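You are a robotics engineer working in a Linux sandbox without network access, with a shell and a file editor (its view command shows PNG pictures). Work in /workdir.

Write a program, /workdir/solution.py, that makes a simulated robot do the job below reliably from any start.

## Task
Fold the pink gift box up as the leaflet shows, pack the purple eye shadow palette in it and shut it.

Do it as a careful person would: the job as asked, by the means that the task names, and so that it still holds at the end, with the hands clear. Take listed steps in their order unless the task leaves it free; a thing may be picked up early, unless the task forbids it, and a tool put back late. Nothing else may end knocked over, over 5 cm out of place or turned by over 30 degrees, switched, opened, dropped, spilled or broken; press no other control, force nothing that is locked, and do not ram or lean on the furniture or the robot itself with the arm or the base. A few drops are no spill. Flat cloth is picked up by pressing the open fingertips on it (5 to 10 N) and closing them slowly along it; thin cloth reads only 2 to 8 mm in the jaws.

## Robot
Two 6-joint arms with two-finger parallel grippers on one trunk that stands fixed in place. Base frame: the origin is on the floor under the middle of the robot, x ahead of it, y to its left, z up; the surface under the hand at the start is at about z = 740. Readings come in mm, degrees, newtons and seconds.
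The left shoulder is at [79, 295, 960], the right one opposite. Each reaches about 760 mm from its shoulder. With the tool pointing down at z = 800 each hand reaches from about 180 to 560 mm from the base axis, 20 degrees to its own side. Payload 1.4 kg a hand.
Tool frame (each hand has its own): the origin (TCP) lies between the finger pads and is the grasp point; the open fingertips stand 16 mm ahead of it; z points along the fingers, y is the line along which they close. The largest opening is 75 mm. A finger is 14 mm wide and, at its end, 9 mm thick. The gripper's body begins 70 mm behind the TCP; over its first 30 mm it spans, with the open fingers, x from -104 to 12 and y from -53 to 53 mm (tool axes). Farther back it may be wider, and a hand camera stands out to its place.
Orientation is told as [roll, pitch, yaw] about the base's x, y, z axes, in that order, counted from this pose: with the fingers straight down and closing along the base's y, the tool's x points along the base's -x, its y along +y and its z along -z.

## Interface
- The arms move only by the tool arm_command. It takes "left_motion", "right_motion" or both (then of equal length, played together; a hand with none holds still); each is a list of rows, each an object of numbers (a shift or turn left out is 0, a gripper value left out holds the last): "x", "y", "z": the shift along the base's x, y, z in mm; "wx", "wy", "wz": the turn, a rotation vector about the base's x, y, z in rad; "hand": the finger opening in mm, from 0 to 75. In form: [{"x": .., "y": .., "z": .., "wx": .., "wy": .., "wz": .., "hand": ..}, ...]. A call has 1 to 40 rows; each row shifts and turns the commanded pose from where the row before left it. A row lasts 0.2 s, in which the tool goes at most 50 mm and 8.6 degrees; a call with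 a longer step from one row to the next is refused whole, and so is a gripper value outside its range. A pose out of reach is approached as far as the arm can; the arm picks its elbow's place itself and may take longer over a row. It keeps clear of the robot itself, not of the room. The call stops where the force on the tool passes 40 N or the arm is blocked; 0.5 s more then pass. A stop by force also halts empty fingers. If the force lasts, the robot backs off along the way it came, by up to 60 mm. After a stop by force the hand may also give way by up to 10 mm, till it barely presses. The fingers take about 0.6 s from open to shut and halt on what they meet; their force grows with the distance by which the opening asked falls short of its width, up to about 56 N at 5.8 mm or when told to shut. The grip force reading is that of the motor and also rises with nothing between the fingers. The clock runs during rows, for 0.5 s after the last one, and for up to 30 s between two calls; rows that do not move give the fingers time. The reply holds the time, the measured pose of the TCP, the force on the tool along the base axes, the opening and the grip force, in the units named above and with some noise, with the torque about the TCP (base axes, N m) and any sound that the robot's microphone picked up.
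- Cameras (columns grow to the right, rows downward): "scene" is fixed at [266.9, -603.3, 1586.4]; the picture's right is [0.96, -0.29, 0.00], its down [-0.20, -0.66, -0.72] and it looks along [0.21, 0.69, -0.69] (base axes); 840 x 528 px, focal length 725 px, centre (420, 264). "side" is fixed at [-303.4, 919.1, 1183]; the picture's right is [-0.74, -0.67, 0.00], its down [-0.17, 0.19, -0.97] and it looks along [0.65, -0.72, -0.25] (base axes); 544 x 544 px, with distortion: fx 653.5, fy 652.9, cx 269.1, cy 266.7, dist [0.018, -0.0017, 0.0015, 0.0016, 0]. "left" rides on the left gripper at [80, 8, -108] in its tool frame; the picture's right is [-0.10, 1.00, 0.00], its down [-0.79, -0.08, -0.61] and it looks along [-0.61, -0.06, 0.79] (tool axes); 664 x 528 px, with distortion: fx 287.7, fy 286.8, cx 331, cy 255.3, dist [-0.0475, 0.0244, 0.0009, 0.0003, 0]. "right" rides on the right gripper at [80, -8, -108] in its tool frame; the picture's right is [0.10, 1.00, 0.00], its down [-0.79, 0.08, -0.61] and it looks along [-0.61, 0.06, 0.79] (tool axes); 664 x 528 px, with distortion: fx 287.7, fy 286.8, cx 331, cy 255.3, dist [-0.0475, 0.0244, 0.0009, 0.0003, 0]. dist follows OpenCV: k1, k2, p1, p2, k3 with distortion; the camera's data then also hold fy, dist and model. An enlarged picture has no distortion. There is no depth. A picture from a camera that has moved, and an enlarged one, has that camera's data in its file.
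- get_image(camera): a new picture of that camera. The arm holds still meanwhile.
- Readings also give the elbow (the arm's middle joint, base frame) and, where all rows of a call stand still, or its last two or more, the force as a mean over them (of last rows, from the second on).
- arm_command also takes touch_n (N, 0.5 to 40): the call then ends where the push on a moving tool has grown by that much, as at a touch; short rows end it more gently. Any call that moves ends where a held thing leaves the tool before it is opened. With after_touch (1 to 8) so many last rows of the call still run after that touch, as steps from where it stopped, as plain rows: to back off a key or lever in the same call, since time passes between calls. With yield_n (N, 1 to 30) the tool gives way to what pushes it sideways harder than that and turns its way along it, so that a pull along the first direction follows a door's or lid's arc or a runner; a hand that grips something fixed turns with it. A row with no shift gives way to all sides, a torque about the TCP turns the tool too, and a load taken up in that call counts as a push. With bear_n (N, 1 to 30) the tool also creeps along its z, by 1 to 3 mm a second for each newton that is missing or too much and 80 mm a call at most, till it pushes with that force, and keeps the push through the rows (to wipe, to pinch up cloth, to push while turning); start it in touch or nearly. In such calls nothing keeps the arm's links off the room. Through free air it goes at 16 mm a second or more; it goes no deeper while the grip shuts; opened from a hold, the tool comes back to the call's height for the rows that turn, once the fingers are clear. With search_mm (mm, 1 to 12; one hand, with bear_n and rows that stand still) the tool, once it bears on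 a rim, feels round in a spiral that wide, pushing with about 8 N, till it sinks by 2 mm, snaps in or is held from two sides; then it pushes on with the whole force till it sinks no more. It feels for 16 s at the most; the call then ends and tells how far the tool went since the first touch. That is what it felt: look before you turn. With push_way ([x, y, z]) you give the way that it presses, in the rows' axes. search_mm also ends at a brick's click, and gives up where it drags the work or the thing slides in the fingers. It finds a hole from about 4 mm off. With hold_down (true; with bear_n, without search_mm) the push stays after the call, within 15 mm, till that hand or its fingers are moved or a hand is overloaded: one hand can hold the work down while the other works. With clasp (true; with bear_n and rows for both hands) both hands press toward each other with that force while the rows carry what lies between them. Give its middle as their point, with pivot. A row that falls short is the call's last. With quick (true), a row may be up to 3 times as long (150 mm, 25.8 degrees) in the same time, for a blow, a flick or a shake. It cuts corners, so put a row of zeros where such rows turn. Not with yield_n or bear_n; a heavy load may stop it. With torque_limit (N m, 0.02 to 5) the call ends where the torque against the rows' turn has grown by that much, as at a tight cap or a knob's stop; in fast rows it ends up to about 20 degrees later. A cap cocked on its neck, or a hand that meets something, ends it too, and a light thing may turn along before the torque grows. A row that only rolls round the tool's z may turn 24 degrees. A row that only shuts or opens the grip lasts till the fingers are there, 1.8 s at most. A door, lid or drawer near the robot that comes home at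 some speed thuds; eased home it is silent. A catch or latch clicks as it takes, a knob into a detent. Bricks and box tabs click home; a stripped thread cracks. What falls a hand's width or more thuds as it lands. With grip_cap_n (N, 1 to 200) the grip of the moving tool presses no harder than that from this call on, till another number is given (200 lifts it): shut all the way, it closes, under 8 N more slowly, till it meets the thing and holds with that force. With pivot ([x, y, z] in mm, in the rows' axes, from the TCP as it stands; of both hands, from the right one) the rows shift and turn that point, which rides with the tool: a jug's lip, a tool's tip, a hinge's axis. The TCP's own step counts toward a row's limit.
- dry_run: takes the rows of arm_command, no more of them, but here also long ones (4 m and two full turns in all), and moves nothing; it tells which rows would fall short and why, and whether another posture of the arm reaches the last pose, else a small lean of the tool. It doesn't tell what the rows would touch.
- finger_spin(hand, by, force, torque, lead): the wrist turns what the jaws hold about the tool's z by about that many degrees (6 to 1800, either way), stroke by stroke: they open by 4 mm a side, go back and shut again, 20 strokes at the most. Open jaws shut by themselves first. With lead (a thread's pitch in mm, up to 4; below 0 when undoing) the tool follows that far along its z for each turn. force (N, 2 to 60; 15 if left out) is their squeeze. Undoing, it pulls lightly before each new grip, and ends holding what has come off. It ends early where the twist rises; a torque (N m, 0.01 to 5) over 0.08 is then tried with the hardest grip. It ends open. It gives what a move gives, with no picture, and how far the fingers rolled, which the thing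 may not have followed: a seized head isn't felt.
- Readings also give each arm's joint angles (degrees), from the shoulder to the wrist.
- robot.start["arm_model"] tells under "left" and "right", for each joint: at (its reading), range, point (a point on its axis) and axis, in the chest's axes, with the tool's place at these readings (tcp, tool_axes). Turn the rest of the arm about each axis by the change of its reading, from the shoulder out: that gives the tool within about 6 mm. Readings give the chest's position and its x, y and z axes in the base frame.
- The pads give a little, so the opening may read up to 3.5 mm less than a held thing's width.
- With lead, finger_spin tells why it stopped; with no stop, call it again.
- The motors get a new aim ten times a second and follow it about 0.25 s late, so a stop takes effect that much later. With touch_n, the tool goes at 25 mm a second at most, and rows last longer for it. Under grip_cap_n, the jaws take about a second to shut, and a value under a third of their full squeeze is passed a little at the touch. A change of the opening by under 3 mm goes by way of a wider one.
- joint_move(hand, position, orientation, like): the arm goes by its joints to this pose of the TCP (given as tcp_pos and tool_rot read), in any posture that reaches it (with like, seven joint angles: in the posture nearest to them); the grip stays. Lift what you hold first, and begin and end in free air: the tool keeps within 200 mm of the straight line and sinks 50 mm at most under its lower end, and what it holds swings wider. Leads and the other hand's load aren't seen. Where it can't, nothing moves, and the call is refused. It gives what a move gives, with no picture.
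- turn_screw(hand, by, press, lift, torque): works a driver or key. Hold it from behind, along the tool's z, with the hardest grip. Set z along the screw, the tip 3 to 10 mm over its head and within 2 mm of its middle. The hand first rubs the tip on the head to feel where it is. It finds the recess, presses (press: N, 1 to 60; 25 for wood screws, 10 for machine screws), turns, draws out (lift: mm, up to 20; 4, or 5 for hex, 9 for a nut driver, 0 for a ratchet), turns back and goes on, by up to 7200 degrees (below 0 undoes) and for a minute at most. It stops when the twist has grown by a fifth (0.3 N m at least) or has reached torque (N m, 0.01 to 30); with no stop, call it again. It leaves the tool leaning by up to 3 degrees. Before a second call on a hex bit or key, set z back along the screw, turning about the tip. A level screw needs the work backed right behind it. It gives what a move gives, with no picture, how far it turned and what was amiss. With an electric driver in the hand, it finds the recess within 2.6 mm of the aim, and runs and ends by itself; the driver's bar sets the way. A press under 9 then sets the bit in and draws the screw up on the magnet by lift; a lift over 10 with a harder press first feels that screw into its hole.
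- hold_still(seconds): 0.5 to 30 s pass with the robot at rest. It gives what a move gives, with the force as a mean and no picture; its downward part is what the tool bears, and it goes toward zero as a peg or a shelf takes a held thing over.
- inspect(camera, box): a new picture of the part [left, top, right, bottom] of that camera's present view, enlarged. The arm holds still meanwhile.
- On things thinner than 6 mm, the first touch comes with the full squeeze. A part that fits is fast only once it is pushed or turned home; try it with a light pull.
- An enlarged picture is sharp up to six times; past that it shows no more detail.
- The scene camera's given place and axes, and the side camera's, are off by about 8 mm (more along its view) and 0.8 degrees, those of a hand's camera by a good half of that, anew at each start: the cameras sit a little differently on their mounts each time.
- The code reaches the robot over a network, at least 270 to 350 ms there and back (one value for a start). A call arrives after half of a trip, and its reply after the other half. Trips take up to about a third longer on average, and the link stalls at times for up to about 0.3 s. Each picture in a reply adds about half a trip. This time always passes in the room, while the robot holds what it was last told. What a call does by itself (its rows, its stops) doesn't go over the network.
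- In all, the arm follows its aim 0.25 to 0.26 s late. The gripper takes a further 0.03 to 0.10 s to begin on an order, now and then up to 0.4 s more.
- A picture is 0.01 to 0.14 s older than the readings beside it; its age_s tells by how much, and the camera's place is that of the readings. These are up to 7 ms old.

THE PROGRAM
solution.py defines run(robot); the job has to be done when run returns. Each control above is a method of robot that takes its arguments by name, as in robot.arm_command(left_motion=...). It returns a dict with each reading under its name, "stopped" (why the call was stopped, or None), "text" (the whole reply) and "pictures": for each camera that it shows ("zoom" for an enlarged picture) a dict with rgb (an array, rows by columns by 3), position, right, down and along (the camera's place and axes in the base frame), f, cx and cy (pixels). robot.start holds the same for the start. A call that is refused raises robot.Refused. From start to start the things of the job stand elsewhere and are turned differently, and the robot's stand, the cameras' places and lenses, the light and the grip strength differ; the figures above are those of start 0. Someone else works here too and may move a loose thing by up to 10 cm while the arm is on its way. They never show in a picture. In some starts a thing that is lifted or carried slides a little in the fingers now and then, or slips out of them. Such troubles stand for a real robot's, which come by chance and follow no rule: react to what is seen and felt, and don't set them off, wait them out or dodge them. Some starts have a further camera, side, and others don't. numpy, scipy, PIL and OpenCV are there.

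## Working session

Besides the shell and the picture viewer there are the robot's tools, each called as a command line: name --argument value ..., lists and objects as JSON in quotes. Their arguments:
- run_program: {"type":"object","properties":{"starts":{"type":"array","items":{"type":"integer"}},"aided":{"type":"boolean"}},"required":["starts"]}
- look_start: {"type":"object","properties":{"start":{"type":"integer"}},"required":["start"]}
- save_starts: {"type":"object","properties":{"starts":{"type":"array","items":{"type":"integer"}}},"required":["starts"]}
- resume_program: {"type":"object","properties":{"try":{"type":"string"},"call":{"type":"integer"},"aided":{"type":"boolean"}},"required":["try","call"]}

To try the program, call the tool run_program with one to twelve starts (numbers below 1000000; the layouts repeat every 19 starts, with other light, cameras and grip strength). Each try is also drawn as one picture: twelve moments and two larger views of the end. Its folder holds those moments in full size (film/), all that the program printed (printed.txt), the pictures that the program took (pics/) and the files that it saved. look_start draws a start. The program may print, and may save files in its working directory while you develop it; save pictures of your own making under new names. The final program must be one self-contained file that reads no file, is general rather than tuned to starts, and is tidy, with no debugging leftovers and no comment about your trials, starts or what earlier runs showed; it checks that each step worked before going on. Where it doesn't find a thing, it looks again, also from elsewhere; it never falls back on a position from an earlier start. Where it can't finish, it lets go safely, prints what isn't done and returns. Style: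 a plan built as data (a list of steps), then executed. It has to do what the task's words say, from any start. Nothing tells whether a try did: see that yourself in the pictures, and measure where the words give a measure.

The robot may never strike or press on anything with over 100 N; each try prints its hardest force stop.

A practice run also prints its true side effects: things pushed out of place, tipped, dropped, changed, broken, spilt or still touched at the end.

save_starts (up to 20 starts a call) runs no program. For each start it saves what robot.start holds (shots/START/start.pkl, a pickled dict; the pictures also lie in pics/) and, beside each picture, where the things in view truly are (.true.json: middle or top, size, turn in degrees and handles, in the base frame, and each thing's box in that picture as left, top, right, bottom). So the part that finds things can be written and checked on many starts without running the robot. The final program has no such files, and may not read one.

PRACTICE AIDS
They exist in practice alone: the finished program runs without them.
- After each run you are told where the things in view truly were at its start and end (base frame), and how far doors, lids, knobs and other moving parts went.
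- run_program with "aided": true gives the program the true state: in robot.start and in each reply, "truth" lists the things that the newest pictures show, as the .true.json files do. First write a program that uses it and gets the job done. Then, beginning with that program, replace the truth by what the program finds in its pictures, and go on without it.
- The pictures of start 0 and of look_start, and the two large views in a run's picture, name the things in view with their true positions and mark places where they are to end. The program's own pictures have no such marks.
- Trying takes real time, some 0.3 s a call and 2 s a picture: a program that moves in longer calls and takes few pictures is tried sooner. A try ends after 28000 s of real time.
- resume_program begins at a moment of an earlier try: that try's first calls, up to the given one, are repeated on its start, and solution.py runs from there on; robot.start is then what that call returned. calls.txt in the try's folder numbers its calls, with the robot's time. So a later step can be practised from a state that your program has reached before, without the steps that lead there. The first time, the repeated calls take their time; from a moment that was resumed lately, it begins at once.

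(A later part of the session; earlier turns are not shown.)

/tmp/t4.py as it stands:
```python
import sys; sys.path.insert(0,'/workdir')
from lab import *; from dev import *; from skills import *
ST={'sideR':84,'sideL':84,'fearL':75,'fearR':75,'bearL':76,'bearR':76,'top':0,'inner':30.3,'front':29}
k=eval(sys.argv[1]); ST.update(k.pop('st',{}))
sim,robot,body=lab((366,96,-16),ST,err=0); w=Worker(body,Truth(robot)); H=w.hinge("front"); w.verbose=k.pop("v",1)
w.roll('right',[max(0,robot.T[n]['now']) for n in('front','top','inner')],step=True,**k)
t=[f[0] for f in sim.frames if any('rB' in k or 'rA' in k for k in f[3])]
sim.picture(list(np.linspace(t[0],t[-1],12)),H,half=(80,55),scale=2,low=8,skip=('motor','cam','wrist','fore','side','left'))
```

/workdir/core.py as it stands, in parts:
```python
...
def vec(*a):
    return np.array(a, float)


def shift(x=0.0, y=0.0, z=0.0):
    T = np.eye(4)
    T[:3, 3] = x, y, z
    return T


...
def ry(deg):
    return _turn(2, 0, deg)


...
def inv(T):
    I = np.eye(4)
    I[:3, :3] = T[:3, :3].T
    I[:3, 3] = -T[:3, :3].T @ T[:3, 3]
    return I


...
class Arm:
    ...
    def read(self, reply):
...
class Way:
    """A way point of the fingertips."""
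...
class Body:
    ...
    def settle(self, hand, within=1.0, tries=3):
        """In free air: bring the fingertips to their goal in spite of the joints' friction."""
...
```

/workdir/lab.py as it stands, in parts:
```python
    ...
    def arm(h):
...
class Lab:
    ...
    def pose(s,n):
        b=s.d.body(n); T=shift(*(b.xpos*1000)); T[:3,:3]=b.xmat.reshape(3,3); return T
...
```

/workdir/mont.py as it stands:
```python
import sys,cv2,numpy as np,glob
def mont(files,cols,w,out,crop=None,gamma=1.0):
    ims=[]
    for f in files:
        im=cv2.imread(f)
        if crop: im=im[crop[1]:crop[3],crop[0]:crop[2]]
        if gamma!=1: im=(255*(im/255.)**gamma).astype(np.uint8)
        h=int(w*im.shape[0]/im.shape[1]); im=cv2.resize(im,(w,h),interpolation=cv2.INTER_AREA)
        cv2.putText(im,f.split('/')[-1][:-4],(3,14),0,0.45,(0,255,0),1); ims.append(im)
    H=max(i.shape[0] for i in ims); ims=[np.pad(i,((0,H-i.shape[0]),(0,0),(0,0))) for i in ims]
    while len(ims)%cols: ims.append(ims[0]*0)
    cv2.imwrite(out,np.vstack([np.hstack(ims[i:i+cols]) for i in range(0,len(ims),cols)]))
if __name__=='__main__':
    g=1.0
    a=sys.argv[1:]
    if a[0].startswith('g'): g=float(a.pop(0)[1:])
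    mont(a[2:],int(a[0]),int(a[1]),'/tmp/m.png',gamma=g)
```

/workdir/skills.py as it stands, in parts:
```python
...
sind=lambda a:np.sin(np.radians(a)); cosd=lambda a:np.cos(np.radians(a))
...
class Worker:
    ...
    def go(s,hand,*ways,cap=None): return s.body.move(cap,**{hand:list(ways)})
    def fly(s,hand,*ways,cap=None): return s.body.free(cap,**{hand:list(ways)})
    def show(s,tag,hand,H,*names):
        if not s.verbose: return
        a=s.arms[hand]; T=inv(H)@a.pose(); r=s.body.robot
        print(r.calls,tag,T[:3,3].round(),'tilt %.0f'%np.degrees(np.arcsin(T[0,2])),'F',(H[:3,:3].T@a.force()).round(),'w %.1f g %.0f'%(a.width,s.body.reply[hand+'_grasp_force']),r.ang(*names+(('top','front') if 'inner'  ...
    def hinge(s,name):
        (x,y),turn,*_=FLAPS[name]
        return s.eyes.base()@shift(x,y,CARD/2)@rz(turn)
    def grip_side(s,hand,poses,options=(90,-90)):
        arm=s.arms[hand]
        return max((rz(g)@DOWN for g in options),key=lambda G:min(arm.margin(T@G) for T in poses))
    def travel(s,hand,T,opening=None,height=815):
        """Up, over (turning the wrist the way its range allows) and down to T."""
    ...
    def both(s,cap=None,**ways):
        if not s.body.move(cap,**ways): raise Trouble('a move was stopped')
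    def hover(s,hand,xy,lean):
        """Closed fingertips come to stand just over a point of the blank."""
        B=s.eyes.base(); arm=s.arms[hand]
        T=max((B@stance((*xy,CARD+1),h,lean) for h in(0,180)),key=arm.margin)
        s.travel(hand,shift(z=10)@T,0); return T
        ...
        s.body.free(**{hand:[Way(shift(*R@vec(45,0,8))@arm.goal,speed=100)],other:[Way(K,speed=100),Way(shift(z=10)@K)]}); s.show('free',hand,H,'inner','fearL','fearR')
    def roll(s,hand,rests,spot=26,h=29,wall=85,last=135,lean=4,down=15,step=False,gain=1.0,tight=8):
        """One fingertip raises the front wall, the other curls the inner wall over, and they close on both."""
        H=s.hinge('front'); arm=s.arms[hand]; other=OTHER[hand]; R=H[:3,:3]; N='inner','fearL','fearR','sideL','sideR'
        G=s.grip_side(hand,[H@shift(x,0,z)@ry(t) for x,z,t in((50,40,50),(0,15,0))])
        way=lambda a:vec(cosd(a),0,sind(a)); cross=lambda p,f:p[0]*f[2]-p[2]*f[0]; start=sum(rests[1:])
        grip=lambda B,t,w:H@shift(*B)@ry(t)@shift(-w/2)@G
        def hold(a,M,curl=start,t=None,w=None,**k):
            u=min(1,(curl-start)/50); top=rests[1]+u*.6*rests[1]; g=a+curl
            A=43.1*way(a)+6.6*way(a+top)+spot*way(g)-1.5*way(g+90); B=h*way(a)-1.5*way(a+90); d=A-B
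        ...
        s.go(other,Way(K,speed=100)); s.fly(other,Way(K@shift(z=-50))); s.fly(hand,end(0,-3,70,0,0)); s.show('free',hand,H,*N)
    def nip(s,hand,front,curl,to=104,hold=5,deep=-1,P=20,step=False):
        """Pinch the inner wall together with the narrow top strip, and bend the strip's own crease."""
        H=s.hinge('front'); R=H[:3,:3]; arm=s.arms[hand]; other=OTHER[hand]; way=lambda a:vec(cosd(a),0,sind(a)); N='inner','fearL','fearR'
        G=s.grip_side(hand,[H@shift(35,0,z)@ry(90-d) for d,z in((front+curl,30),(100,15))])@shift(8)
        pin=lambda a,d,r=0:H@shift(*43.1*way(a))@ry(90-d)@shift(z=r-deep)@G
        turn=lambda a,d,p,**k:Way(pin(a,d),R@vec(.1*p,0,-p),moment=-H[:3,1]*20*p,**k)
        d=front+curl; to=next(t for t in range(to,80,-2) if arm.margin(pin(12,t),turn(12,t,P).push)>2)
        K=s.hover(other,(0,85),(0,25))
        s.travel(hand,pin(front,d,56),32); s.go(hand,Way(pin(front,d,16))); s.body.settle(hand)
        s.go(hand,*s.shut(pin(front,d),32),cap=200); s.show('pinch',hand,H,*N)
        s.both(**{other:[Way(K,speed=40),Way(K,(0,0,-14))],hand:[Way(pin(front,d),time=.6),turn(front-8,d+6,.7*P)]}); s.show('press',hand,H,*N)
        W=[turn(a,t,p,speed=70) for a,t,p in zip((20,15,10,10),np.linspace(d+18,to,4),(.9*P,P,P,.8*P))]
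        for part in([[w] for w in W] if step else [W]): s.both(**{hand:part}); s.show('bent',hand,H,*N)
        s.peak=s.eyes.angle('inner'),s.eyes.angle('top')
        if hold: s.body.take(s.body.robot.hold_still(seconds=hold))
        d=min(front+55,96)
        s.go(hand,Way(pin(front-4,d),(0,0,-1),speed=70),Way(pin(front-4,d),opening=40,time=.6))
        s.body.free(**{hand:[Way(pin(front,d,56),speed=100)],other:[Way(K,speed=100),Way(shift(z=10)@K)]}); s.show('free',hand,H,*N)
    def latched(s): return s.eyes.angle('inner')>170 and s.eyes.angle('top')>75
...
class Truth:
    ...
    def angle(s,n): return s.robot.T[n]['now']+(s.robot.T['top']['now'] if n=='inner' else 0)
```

resume_program --try "032_start7" --call 158 --aided true

```text
start 7: the program ran to its end; ended at 619 s after 69 calls; force stops 0; side effects: gift box inner is still touched; picture: runs/035_start7/film.png
truly, at the start (base frame, mm): pink gift box middle [373.0, 186.0, 741.0], turned -96.0 degrees; purple eye shadow palette middle [352.0, -36.0, 749.0], turned 166.0 degrees; pink gift box inside top [374.0, 186.0, 743.0], turned -96.0 degrees; pink gift box right front ear middle [283.0, 97.0, 741.0], turned to -0.0 degrees (shut 90.0, open 0.0); pink gift box right side middle [363.0, 88.0, 741.0], turned to -0.0 degrees (shut 90.0, open 0.0); pink gift box left front ear middle [303.0, 292.0, 741.0], turned to -0.0 degrees (shut 90.0, open 0.0); pink gift box front wall middle [295.0, 194.0, 741.0], turned to -0.0 degrees (shut 90.0, open 0.0); pink gift box wall top middle [270.0, 197.0, 741.0], turned to -0.0 degrees (shut 90.0, open 0.0); pink gift box left side middle [383.0, 284.0, 741.0], turned to -0.0 degrees (shut 90.0, open 0.0); pink gift box inner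 wall middle [246.0, 199.0, 741.0], turned to 0.0 degrees (shut 90.0, open 0.0); pink gift box right back ear middle [440.0, 81.0, 741.0], turned to 0.0 degrees (shut 90.0, open 0.0); pink gift box left back ear middle [460.0, 275.0, 741.0], turned to 0.0 degrees (shut 90.0, open 0.0); pink gift box back wall middle [451.0, 178.0, 741.0], turned to -0.0 degrees (shut 90.0, open 0.0); pink gift box right lid wing middle [517.0, 83.0, 741.0], turned to 0.0 degrees (shut 90.0, open 0.0); pink gift box left lid wing middle [535.0, 257.0, 741.0], turned to 0.0 degrees (shut 90.0, open 0.0); folded lilac t-shirt middle [369.0, -284.0, 769.0], turned -89.0 degrees
truly, at the end (base frame, mm): pink gift box middle [372.0, 118.0, 741.0], turned -15.0 degrees; purple eye shadow palette middle [511.0, -93.0, 756.0], turned 127.0 degrees; pink gift box inside top [372.0, 119.0, 743.0], turned -15.0 degrees; pink gift box inner wall middle [349.0, 32.0, 798.0], turned to -0.3 degrees (shut 90.0, open 0.0); pink gift box wall top middle [349.0, 32.0, 774.0], turned to 48.0 degrees (shut 90.0, open 0.0); pink gift box front wall middle [353.0, 47.0, 756.0], turned to 41.6 degrees (shut 90.0, open 0.0); pink gift box left front ear middle [303.0, 75.0, 768.0], turned to 76.8 degrees (shut 90.0, open 0.0); pink gift box right front ear middle [411.0, 44.0, 769.0], turned to 73.1 degrees (shut 90.0, open 0.0); pink gift box right side middle [451.0, 96.0, 762.0], turned to 74.8 degrees (shut 90.0, open 0.0); pink gift box left side middle [294.0, 139.0, 763.0], turned to 77.8 degrees (shut 90.0, open 0.0); pink gift box right back ear middle [448.0, 164.0, 768.0], turned to 61.6 degrees (shut 90.0, open 0.0); pink gift box left back ear middle [332.0, 190.0, 767.0], turned to 76.1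 degrees (shut 90.0, open 0.0); pink gift box back wall middle [392.0, 193.0, 741.0], turned to 0.0 degrees (shut 90.0, open 0.0); pink gift box lid middle [411.0, 264.0, 741.0], turned to -0.0 degrees (shut 90.0, open 0.0); pink gift box right lid wing middle [497.0, 243.0, 742.0], turned to 0.2 degrees (shut 90.0, open 0.0); pink gift box left lid wing middle [328.0, 289.0, 742.0], turned to 0.1 degrees (shut 90.0, open 0.0)
truly, parts that move: pink gift box right front ear turns from 90 (shut) to 0 (open) degrees: -0 at the start, -0 to 102.1 on the way, 73.1 at the end; pink gift box right side turns from 90 (shut) to 0 (open) degrees: -0 at the start, -0 to 91 on the way, 74.8 at the end; pink gift box left front ear turns from 90 (shut) to 0 (open) degrees: -0 at the start, -0 to 100.1 on the way, 76.8 at the end; pink gift box front wall turns from 90 (shut) to 0 (open) degrees: -0 at the start, -1.5 to 90.1 on the way, 41.6 at the end; pink gift box wall top turns from 90 (shut) to 0 (open) degrees: -0 at the start, -0 to 100.3 on the way, 48 at the end; pink gift box left side turns from 90 (shut) to 0 (open) degrees: -0 at the start, -0 to 86.9 on the way, 77.8 at the end; pink gift box inner wall turns from 90 (shut) to 0 (open) degrees: 0 at the start, -3.7 to 30 on the way, -0.3 at the end; pink gift box right back ear turns from 90 (shut) to 0 (open) degrees: 0 at the start, 0 to 76.7 on the way, 61.6 at the end
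=31.4 front=8.3 
207 curl [45. -0. 88.] tilt -50 F [ 1. -0.  0.] w 64.1 g 0 inner=7.7 fL=76.8 fR=64.8 sL=77.9 sR=76.4 top=41.5 front=23.4 
208 curl [59. -3. 71.] tilt -52 F [2. 0. 2.] w 40.2 g 0 inner=7.7 fL=76.8 fR=64.8 sL=77.9 sR=76.4 top=41.5 front=23.4 
209 curl [49. -3. 41.] tilt -52 F [1. 0. 1.] w 40.2 g 0 inner=7.7 fL=76.8 fR=64.8 sL=77.9 sR=76.4 top=41.5 front=23.4 
211 curl [26. -2. 42.] tilt -52 F [-1. -0. -1.] w 40.2 g 0 inner=7.7 fL=76.8 fR=64.8 sL=77.9 sR=76.4 top=42.8 front=24.1 
212 curl [16. -1. 45.] tilt -52 F [-13.  -0.  -8.] w 40.5 g 2 inner=2.2 fL=76.8 fR=64.8 sL=77.9 sR=76.1 top=74.0 front=32.1 
213 curl [-21.  -0.  72.] tilt -57 F [-3.  1. -2.] w 39.6 g 0 inner=0.6 fL=87.5 fR=89.1 sL=77.0 sR=74.6 top=51.6 front=80.9 
214 curl [-27.  -0.  72.] tilt -57 F [-3.  1. -1.] w 40.0 g 0 inner=0.6 fL=97.8 fR=99.6 sL=77.6 sR=75.4 top=51.6 front=88.4 
215 curl [-30.  -0.  71.] tilt -54 F [-1.  1. -3.] w 39.6 g 0 inner=0.6 fL=100.1 fR=102.1 sL=78.0 sR=75.7 top=51.6 front=90.1 
216 curl [-33.   0.  68.] tilt -46 F [-1.  1. -6.] w 39.4 g 0 inner=0.5 fL=99.7 fR=101.8 sL=78.4 sR=76.2 top=53.6 front=89.6 
217 curl [-29.   1.  65.] tilt -37 F [ -2.   1. -11.] w 39.3 g 0 inner=0.4 fL=88.9 fR=92.3 sL=79.9 sR=76.9 top=66.1 front=79.5 
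218 curl [-23.   2.  59.] tilt -27 F [ -2.   0. -15.] w 35.9 g 0 inner=0.6 fL=84.9 fR=84.6 sL=81.0 sR=78.2 top=77.5 front=69.2 
219 curl [-24.   2.  56.] tilt -19 F [ -0.   0. -16.] w 33.4 g 3 inner=7.1 fL=85.0 fR=86.3 sL=80.9 sR=78.5 top=75.7 front=69.5 
220 curl [ 1.  1. 36.] tilt -5 F [ -2.  -1. -13.] w 33.3 g 2 inner=5.8 fL=77.9 fR=76.3 sL=80.9 sR=78.3 top=100.3 front=31.4 
221 curl [14. -3. 16.] tilt 1 F [-3. -0. -6.] w 27.6 g 0 inner=1.7 fL=76.8 fR=77.7 sL=80.9 sR=78.7 top=56.7 front=34.6 
222 curl [17. -3. 15.] tilt 4 F [ -1.  -0. -13.] w 23.7 g 0 inner=2.0 fL=76.8 fR=73.3 sL=80.9 sR=80.1 top=54.6 front=36.1 
223 curl [16. -4. 19.] tilt 5 F [  0.  -0. -17.] w 16.8 g 20 inner=1.8 fL=76.8 fR=73.8 sL=80.9 sR=78.0 top=63.8 front=40.4 
224 curl [11. -4. 25.] tilt 3 F [  0.  -0. -20.] w 10.8 g 25 inner=-3.7 fL=78.8 fR=76.3 sL=79.1 sR=75.6 top=55.5 front=51.9 
   NOTE 225 ['stopped in row 6 (right hand): the held thing left the tool; the commanded pose is now the measured one']
   NOTE 226 ['left hand out of reach, approached as far as the arm can: row 3 (row 3: the arm would meet the other arm; short by 11.0 mm and 1.0 degrees)']
227 [372. 118. -15.] front=41.6 top=48.0 inner=-0.3 sideL=77.8 sideR=74.8 fearL=76.8 fearR=73.1
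```

```bash
cd /workdir; head -26 runs/035_start7/printed.txt | cut -c1-150; python3 mont.py g0.7 3 425 $(ls runs/035_start7/pics/*right.png | tail -2) $(ls runs/035_start7/film/* | tail -4)
```

```text
162 shut [14.  0. -0.] tilt -2 F [ -1.   1. -21.] w 63.1 g 8 inner=0.6 top=0.7 front=-0.1 [360.  87. -13.]
163 roll [12.  1. 18.] tilt 27 F [ -4.   1. -15.] w 53.3 g 9 inner=30.0 top=15.4 front=-0.1 [360.  88. -13.]
165 free [18. -1. 56.] tilt -0 F [ 0. -0. -0.] w 74.5 g 0 inner=9.2 top=2.8 front=-0.0 [366.  97. -14.]
174 up [-15.   3. 109.] tilt -55 F [-1.  0.  1.] w 53.6 g 0 inner=16.8 fL=86.8 fR=86.3 top=7.7 front=78.6 [367.  97. -14.]
177 free [85. -2. 64.] tilt -50 F [ 4. -0.  3.] w 53.6 g 0 inner=11.9 fL=76.8 fR=73.2 top=3.7 front=42.6 [366.  97. -14.]
SHOVELLED 178
185 pinch [29. -8. 32.] tilt -32 F [1. 0. 1.] w 2.5 g 52 inner=5.8 fL=76.8 fR=73.8 top=7.7 front=44.8 [367.  98. -14.]
186 press [41. -8.  9.] tilt -24 F [ 6. -1. -8.] w 2.5 g 51 inner=7.7 fL=76.8 fR=73.2 top=50.8 front=8.3 [366.  97. -15.]
187 bent [41. -8.  3.] tilt -13 F [  6.  -0. -13.] w 2.5 g 51 inner=8.1 fL=76.8 fR=73.2 top=69.4 front=0.2 [365.  97. -15.]
188 bent [42. -8.  3.] tilt -4 F [  6.  -0. -16.] w 2.3 g 51 inner=8.4 fL=76.8 fR=73.2 top=78.1 front=-0.1 [365.  97. -15.]
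189 bent [42. -9.  3.] tilt 5 F [  5.   0. -18.] w 2.3 g 51 inner=10.0 fL=76.8 fR=73.2 top=85.7 front=-0.0 [365.  97. -15.]
190 bent [42. -9.  5.] tilt 14 F [  4.   0. -15.] w 2.2 g 51 inner=10.1 fL=76.8 fR=78.2 top=91.3 front=3.2 [365.  97. -15.]
193 free [24. -9. 85.] tilt 6 F [-0.  0.  1.] w 40.3 g 0 inner=8.3 fL=76.8 fR=73.1 top=52.4 front=22.0 [365.  96. -15.]
NIPPED 194
199 curl [14. -1. 37.] tilt -49 F [-7. -0. -2.] w 64.3 g 1 inner=11.3 fL=76.7 fR=73.1 sL=79.8 sR=69.8 top=50.1 front=19.1 
200 curl [-17.  -1.  74.] tilt -55 F [-3.  1.  1.] w 64.2 g 1 inner=11.1 fL=86.1 fR=88.8 sL=77.2 sR=70.3 top=50.1 front=77.8 
201 curl [-48.  10. 115.] tilt -63 F [-0. -0.  0.] w 64.1 g 0 inner=11.9 fL=78.6 fR=75.3 sL=77.9 sR=73.0 top=53.1 front=39.8 
202 curl [-56.  10. 116.] tilt -63 F [ 0. -0. -0.] w 64.1 g 0 inner=11.9 fL=76.8 fR=73.2 sL=77.9 sR=73.0 top=52.6 front=38.3 
203 curl [-59.   8. 101.] tilt -60 F [ 1. -0.  1.] w 64.1 g 0 inner=11.9 fL=76.8 fR=73.2 sL=77.9 sR=73.0 top=52.6 front=38.3 
205 curl [-31.   5.  77.] tilt -56 F [ 3. -0.  2.] w 64.1 g 0 inner=10.3 fL=76.8 fR=73.1 sL=77.9 sR=73.0 top=45.4 front=19.3 
206 curl [-6.  1. 54.] tilt -52 F [ 1. -0. -0.] w 64.1 g 0 inner=6.6 fL=76.8 fR=64.8 sL=77.9 sR=76.5 top=31.4 front=8.3 
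207 curl [45. -0. 88.] tilt -50 F [ 1. -0.  0.] w 64.1 g 0 inner=7.7 fL=76.8 fR=64.8 sL=77.9 sR=76.4 top=41.5 front=23.4 
208 curl [59. -3. 71.] tilt -52 F [2. 0. 2.] w 40.2 g 0 inner=7.7 fL=76.8 fR=64.8 sL=77.9 sR=76.4 top=41.5 front=23.4 
209 curl [49. -3. 41.] tilt -52 F [1. 0. 1.] w 40.2 g 0 inner=7.7 fL=76.8 fR=64.8 sL=77.9 sR=76.4 top=41.5 front=23.4 
211 curl [26. -2. 42.] tilt -52 F [-1. -0. -1.] w 40.2 g 0 inner=7.7 fL=76.8 fR=64.8 sL=77.9 sR=76.4 top=42.8 front=24.1 
212 curl [16. -1. 45.] tilt -52 F [-13.  -0.  -8.] w 40.5 g 2 inner=2.2 fL=76.8 fR=64.8 sL=77.9 sR=76.1 top=74.0 front=32.1 
```

View /tmp/m.png

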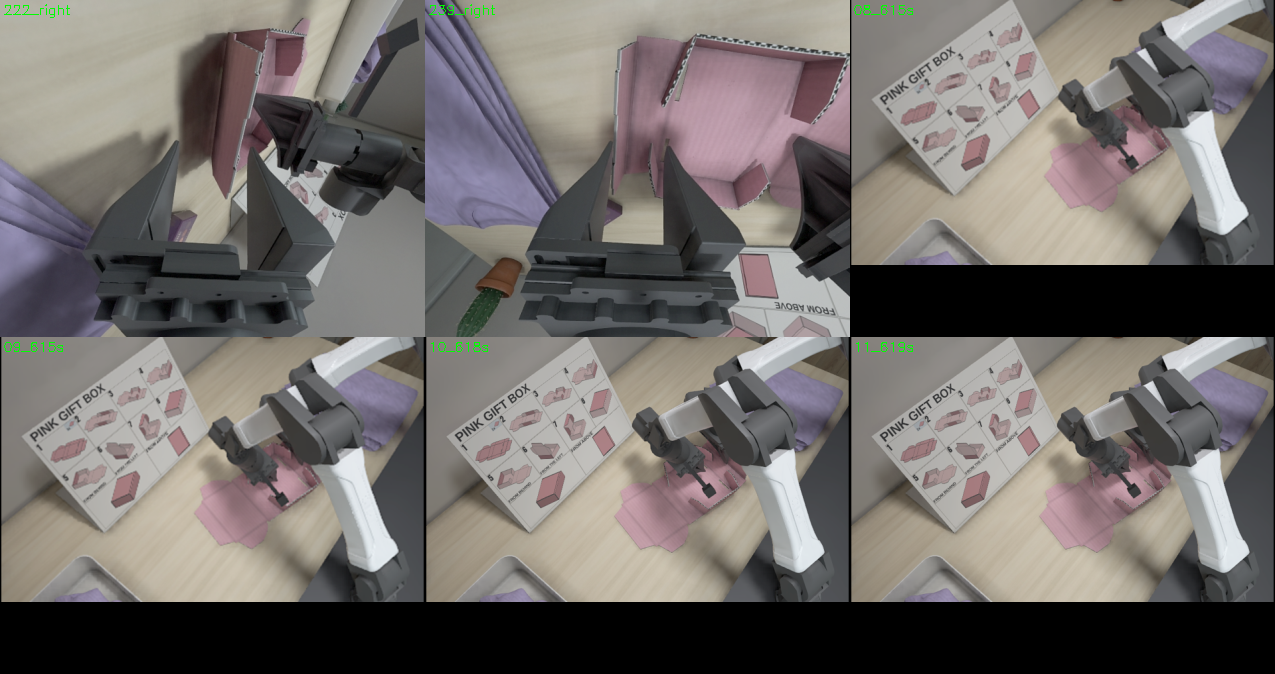

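```bash
cd /workdir
python3 - <<'E'
s=open('skills.py').read()
new='''    def roll(s,hand,rests,spot=25,h=29,wall=85,last=135,lean=4,down=15,gain=1.0,tight=8,leave=104):
        """One fingertip raises the front wall, the other curls the inner wall over, and they close on both."""
        H=s.hinge('front'); arm=s.arms[hand]; other=OTHER[hand]; R=H[:3,:3]; N='inner','fearL','fearR','sideL','sideR'
        G=s.grip_side(hand,[H@shift(x,0,z)@ry(t) for x,z,t in((50,40,50),(0,15,0))])
        way=lambda a:vec(cosd(a),0,sind(a)); cross=lambda p,f:p[0]*f[2]-p[2]*f[0]; start=sum(rests[1:])
        grip=lambda A,t,w:H@shift(*A)@ry(t)@shift(w/2)@G
        def touch(a,curl):
            top=rests[1]*(1+.6*min(1,(curl-start)/50))
            return 43.1*way(a)+6.6*way(a+top)+spot*way(a+curl)-1.5*way(a+curl+90)
        def both_tips(A,t,w,fA,fB,time=.5): return Way(grip(A,t,w),np.r_[R@(fA+fB),R@np.cross(way(180-t)*w/2,fA-fB)],opening=round(w),time=time)
        K=s.hover(other,(0,2),(0,25)); P=vec(0,0,-20)
        def play(W,held=True):
            s.both(**{hand:W,**({other:[Way(K,P-w.push[:3]*vec(.4,.4,0),time=w.time) for w in W]} if held else {})}); s.show('curl',hand,H,*N)
        A=touch(rests[0],start)
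        s.travel(hand,grip(A+vec(22,0,0),52,40),40); s.body.settle(hand,1.5)
        s.both(cap=200,**{other:[Way(K,speed=40),Way(K,P)],hand:[Way(grip(A,52,40))]})
        M=0
        for a in [*np.linspace(rests[0],wall,max(3,int((wall-rests[0])/11)))[1:],wall,wall,wall]:
            share=np.interp(a,(66,80),(0,1)); A=touch(a,start+10*(1-share)); lever=50+(h-50)*share; f=way(a+105)*(1-share)+vec(-1,0,-.25)*share
            base=min(130,4*(a-rests[0]))*gain; f*=(base+M)/lever
            play([both_tips(A,52,40,f*(1-share),f*share,.8)])
            miss=(inv(H)@arm.goal-inv(H)@arm.pose())[:3,3]@(-1,0,0)
            if s.verbose>1: print('   ',round(a),round(miss,1),round(base+M))
            if a==wall and abs(miss)<1.8: break
            M=np.clip(M+miss*(5+5*share),-80,160)
        M+=base
        def curled(curl):
            A=touch(wall,curl); d=A-h*way(wall)+1.5*way(wall+90); t=max(lean,np.degrees(np.arctan2(d[2],-d[0]))); w=(d@way(wall+90))/cosd(t-90+wall)
            fA=way(wall+curl+90)*min(1,(curl-start)/50)*230*gain/spot; n=max(0,M-cross(A,fA))/((A-w*way(180-t))@way(wall))
            return both_tips(A,t,w,fA,n*(way(wall+90)-way(wall)*np.interp(curl,(95,120),(.2,.55))))
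        end=lambda t,x,h,p,M,**k:Way(H@shift(x,0,h)@ry(t)@G,(0,0,-p),moment=-H[:3,1]*M,**k)
        play([curled(c) for c in np.linspace(start+10,leave,4)])
        s.go(other,Way(K,speed=100)); s.fly(other,Way(K@shift(z=-60)))
        for W in [curled(c) for c in np.linspace(leave,last,4)[1:]]+[end(2,-8,19,down*.85,220,opening=20,time=.6),end(0,-5,16,down,220,opening=13,time=.6),end(0,-3,14,down,220,opening=tight,time=.8)]: play([W],False)
        s.peak=s.eyes.angle('inner'),s.eyes.angle('top'),(inv(H)@arm.pose())[2,3]
        if not s.latched(): return
        T=arm.pose(); s.go(hand,Way(T,time=.6),Way(T,opening=24,time=1)); s.show('open',hand,H,*N)
        s.fly(hand,Way(shift(z=70)@T)); s.show('free',hand,H,*N)
'''
i=s.index("    def roll("); j=s.index("    def nip(")
s=s[:i]+new+s[j:]; open('skills.py','w').write(s)
E
sed -i 's/step=True,//' /tmp/t4.py; python3 /tmp/t4.py "dict(v=2,st=dict(top=52,inner=9,front=22,sideL=80,sideR=80))"
```

```text
5 curl [40. -1. 41.] tilt -52 F [-2. -0. -0.] w 39.9 g 0 inner=12.2 fL=75.0 fR=75.0 sL=80.1 sR=80.1 top=63.9 front=33.7 [367.  98. -16.]
    38 1.1 63
6 curl [20.  0. 52.] tilt -53 F [-4.  0. -1.] w 40.1 g 1 inner=10.7 fL=75.0 fR=75.0 sL=80.1 sR=80.1 top=65.7 front=34.1 [367.  98. -16.]
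    53 -2.5 132
7 curl [10.  1. 59.] tilt -53 F [-12.  -0.  -8.] w 40.0 g 0 inner=9.4 fL=76.2 fR=76.2 sL=79.3 sR=79.3 top=70.1 front=47.3 [367.  98. -16.]
    69 3.9 123
8 curl [-20.  -0.  70.] tilt -56 F [-7.  1. -6.] w 39.9 g 0 inner=8.6 fL=102.9 fR=102.6 sL=78.1 sR=78.3 top=54.9 front=89.4 [367.  98. -16.]
    85 -11.2 147
9 curl [-19.   0.  70.] tilt -56 F [-5.  1. -6.] w 39.8 g 0 inner=8.6 fL=101.1 fR=100.8 sL=78.2 sR=78.4 top=56.0 front=88.1 [367.  98. -16.]
    85 -10.3 50
10 curl [-19.   0.  70.] tilt -56 F [-5.  1. -6.] w 39.8 g 0 inner=8.7 fL=100.3 fR=100.1 sL=78.6 sR=78.7 top=56.3 front=87.7 [367.  98. -16.]
    85 -10.2 50
11 curl [-19.   1.  70.] tilt -56 F [-5.  0. -6.] w 39.8 g 0 inner=8.8 fL=99.0 fR=99.3 sL=79.4 sR=79.3 top=56.4 front=87.6 [367.  99. -16.]
    85 -10.2 50
12 curl [-8.  1. 53.] tilt -23 F [ -4.  -0. -16.] w 33.9 g 0 inner=13.8 fL=83.0 fR=83.0 sL=82.1 sR=82.1 top=79.0 front=63.9 [367.  99. -16.]
15 curl [-4.  3. 45.] tilt -15 F [ -0.  -1. -16.] w 34.0 g 0 inner=18.5 fL=85.5 fR=85.5 sL=89.0 sR=89.0 top=92.3 front=54.5 [368.  99. -16.]
16 curl [-3.  3. 45.] tilt -8 F [  2.  -1. -15.] w 30.1 g 1 inner=22.3 fL=86.8 fR=86.8 sL=90.6 sR=90.6 top=91.7 front=56.0 [368.  99. -16.]
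17 curl [-5.  3. 46.] tilt -4 F [  1.  -1. -15.] w 27.1 g 1 inner=22.7 fL=87.4 fR=87.4 sL=90.7 sR=90.7 top=91.2 front=57.0 [368.  99. -15.]
18 curl [-11.   3.  44.] tilt -3 F [ -1.  -1. -22.] w 19.9 g 0 inner=35.4 fL=95.0 fR=95.0 sL=90.6 sR=90.6 top=80.8 front=60.0 [369.  99. -15.]
19 curl [-15.   3.  45.] tilt -3 F [ -1.  -1. -25.] w 13.0 g 0 inner=35.7 fL=88.5 fR=88.5 sL=91.1 sR=91.1 top=80.5 front=60.7 [369.  99. -15.]
20 curl [-16.   4.  45.] tilt -3 F [ -1.  -0. -26.] w 8.0 g 0 inner=33.0 fL=87.3 fR=87.2 sL=91.1 sR=91.0 top=82.4 front=61.3 [369.  99. -15.]
```

```bash
cd /workdir; ls; wc -l *.py
```

```text
__pycache__
core.py
dev.py
feas.py
lab.py
mont.py
pics
resume.txt
runs
see.py
shots
skills.py
solution.py
start0
vis.py
xlib.py
  279 core.py
   62 dev.py
   23 feas.py
  140 lab.py
   17 mont.py
   48 see.py
  250 skills.py
   14 solution.py
  119 vis.py
   74 xlib.py
 1026 total
```

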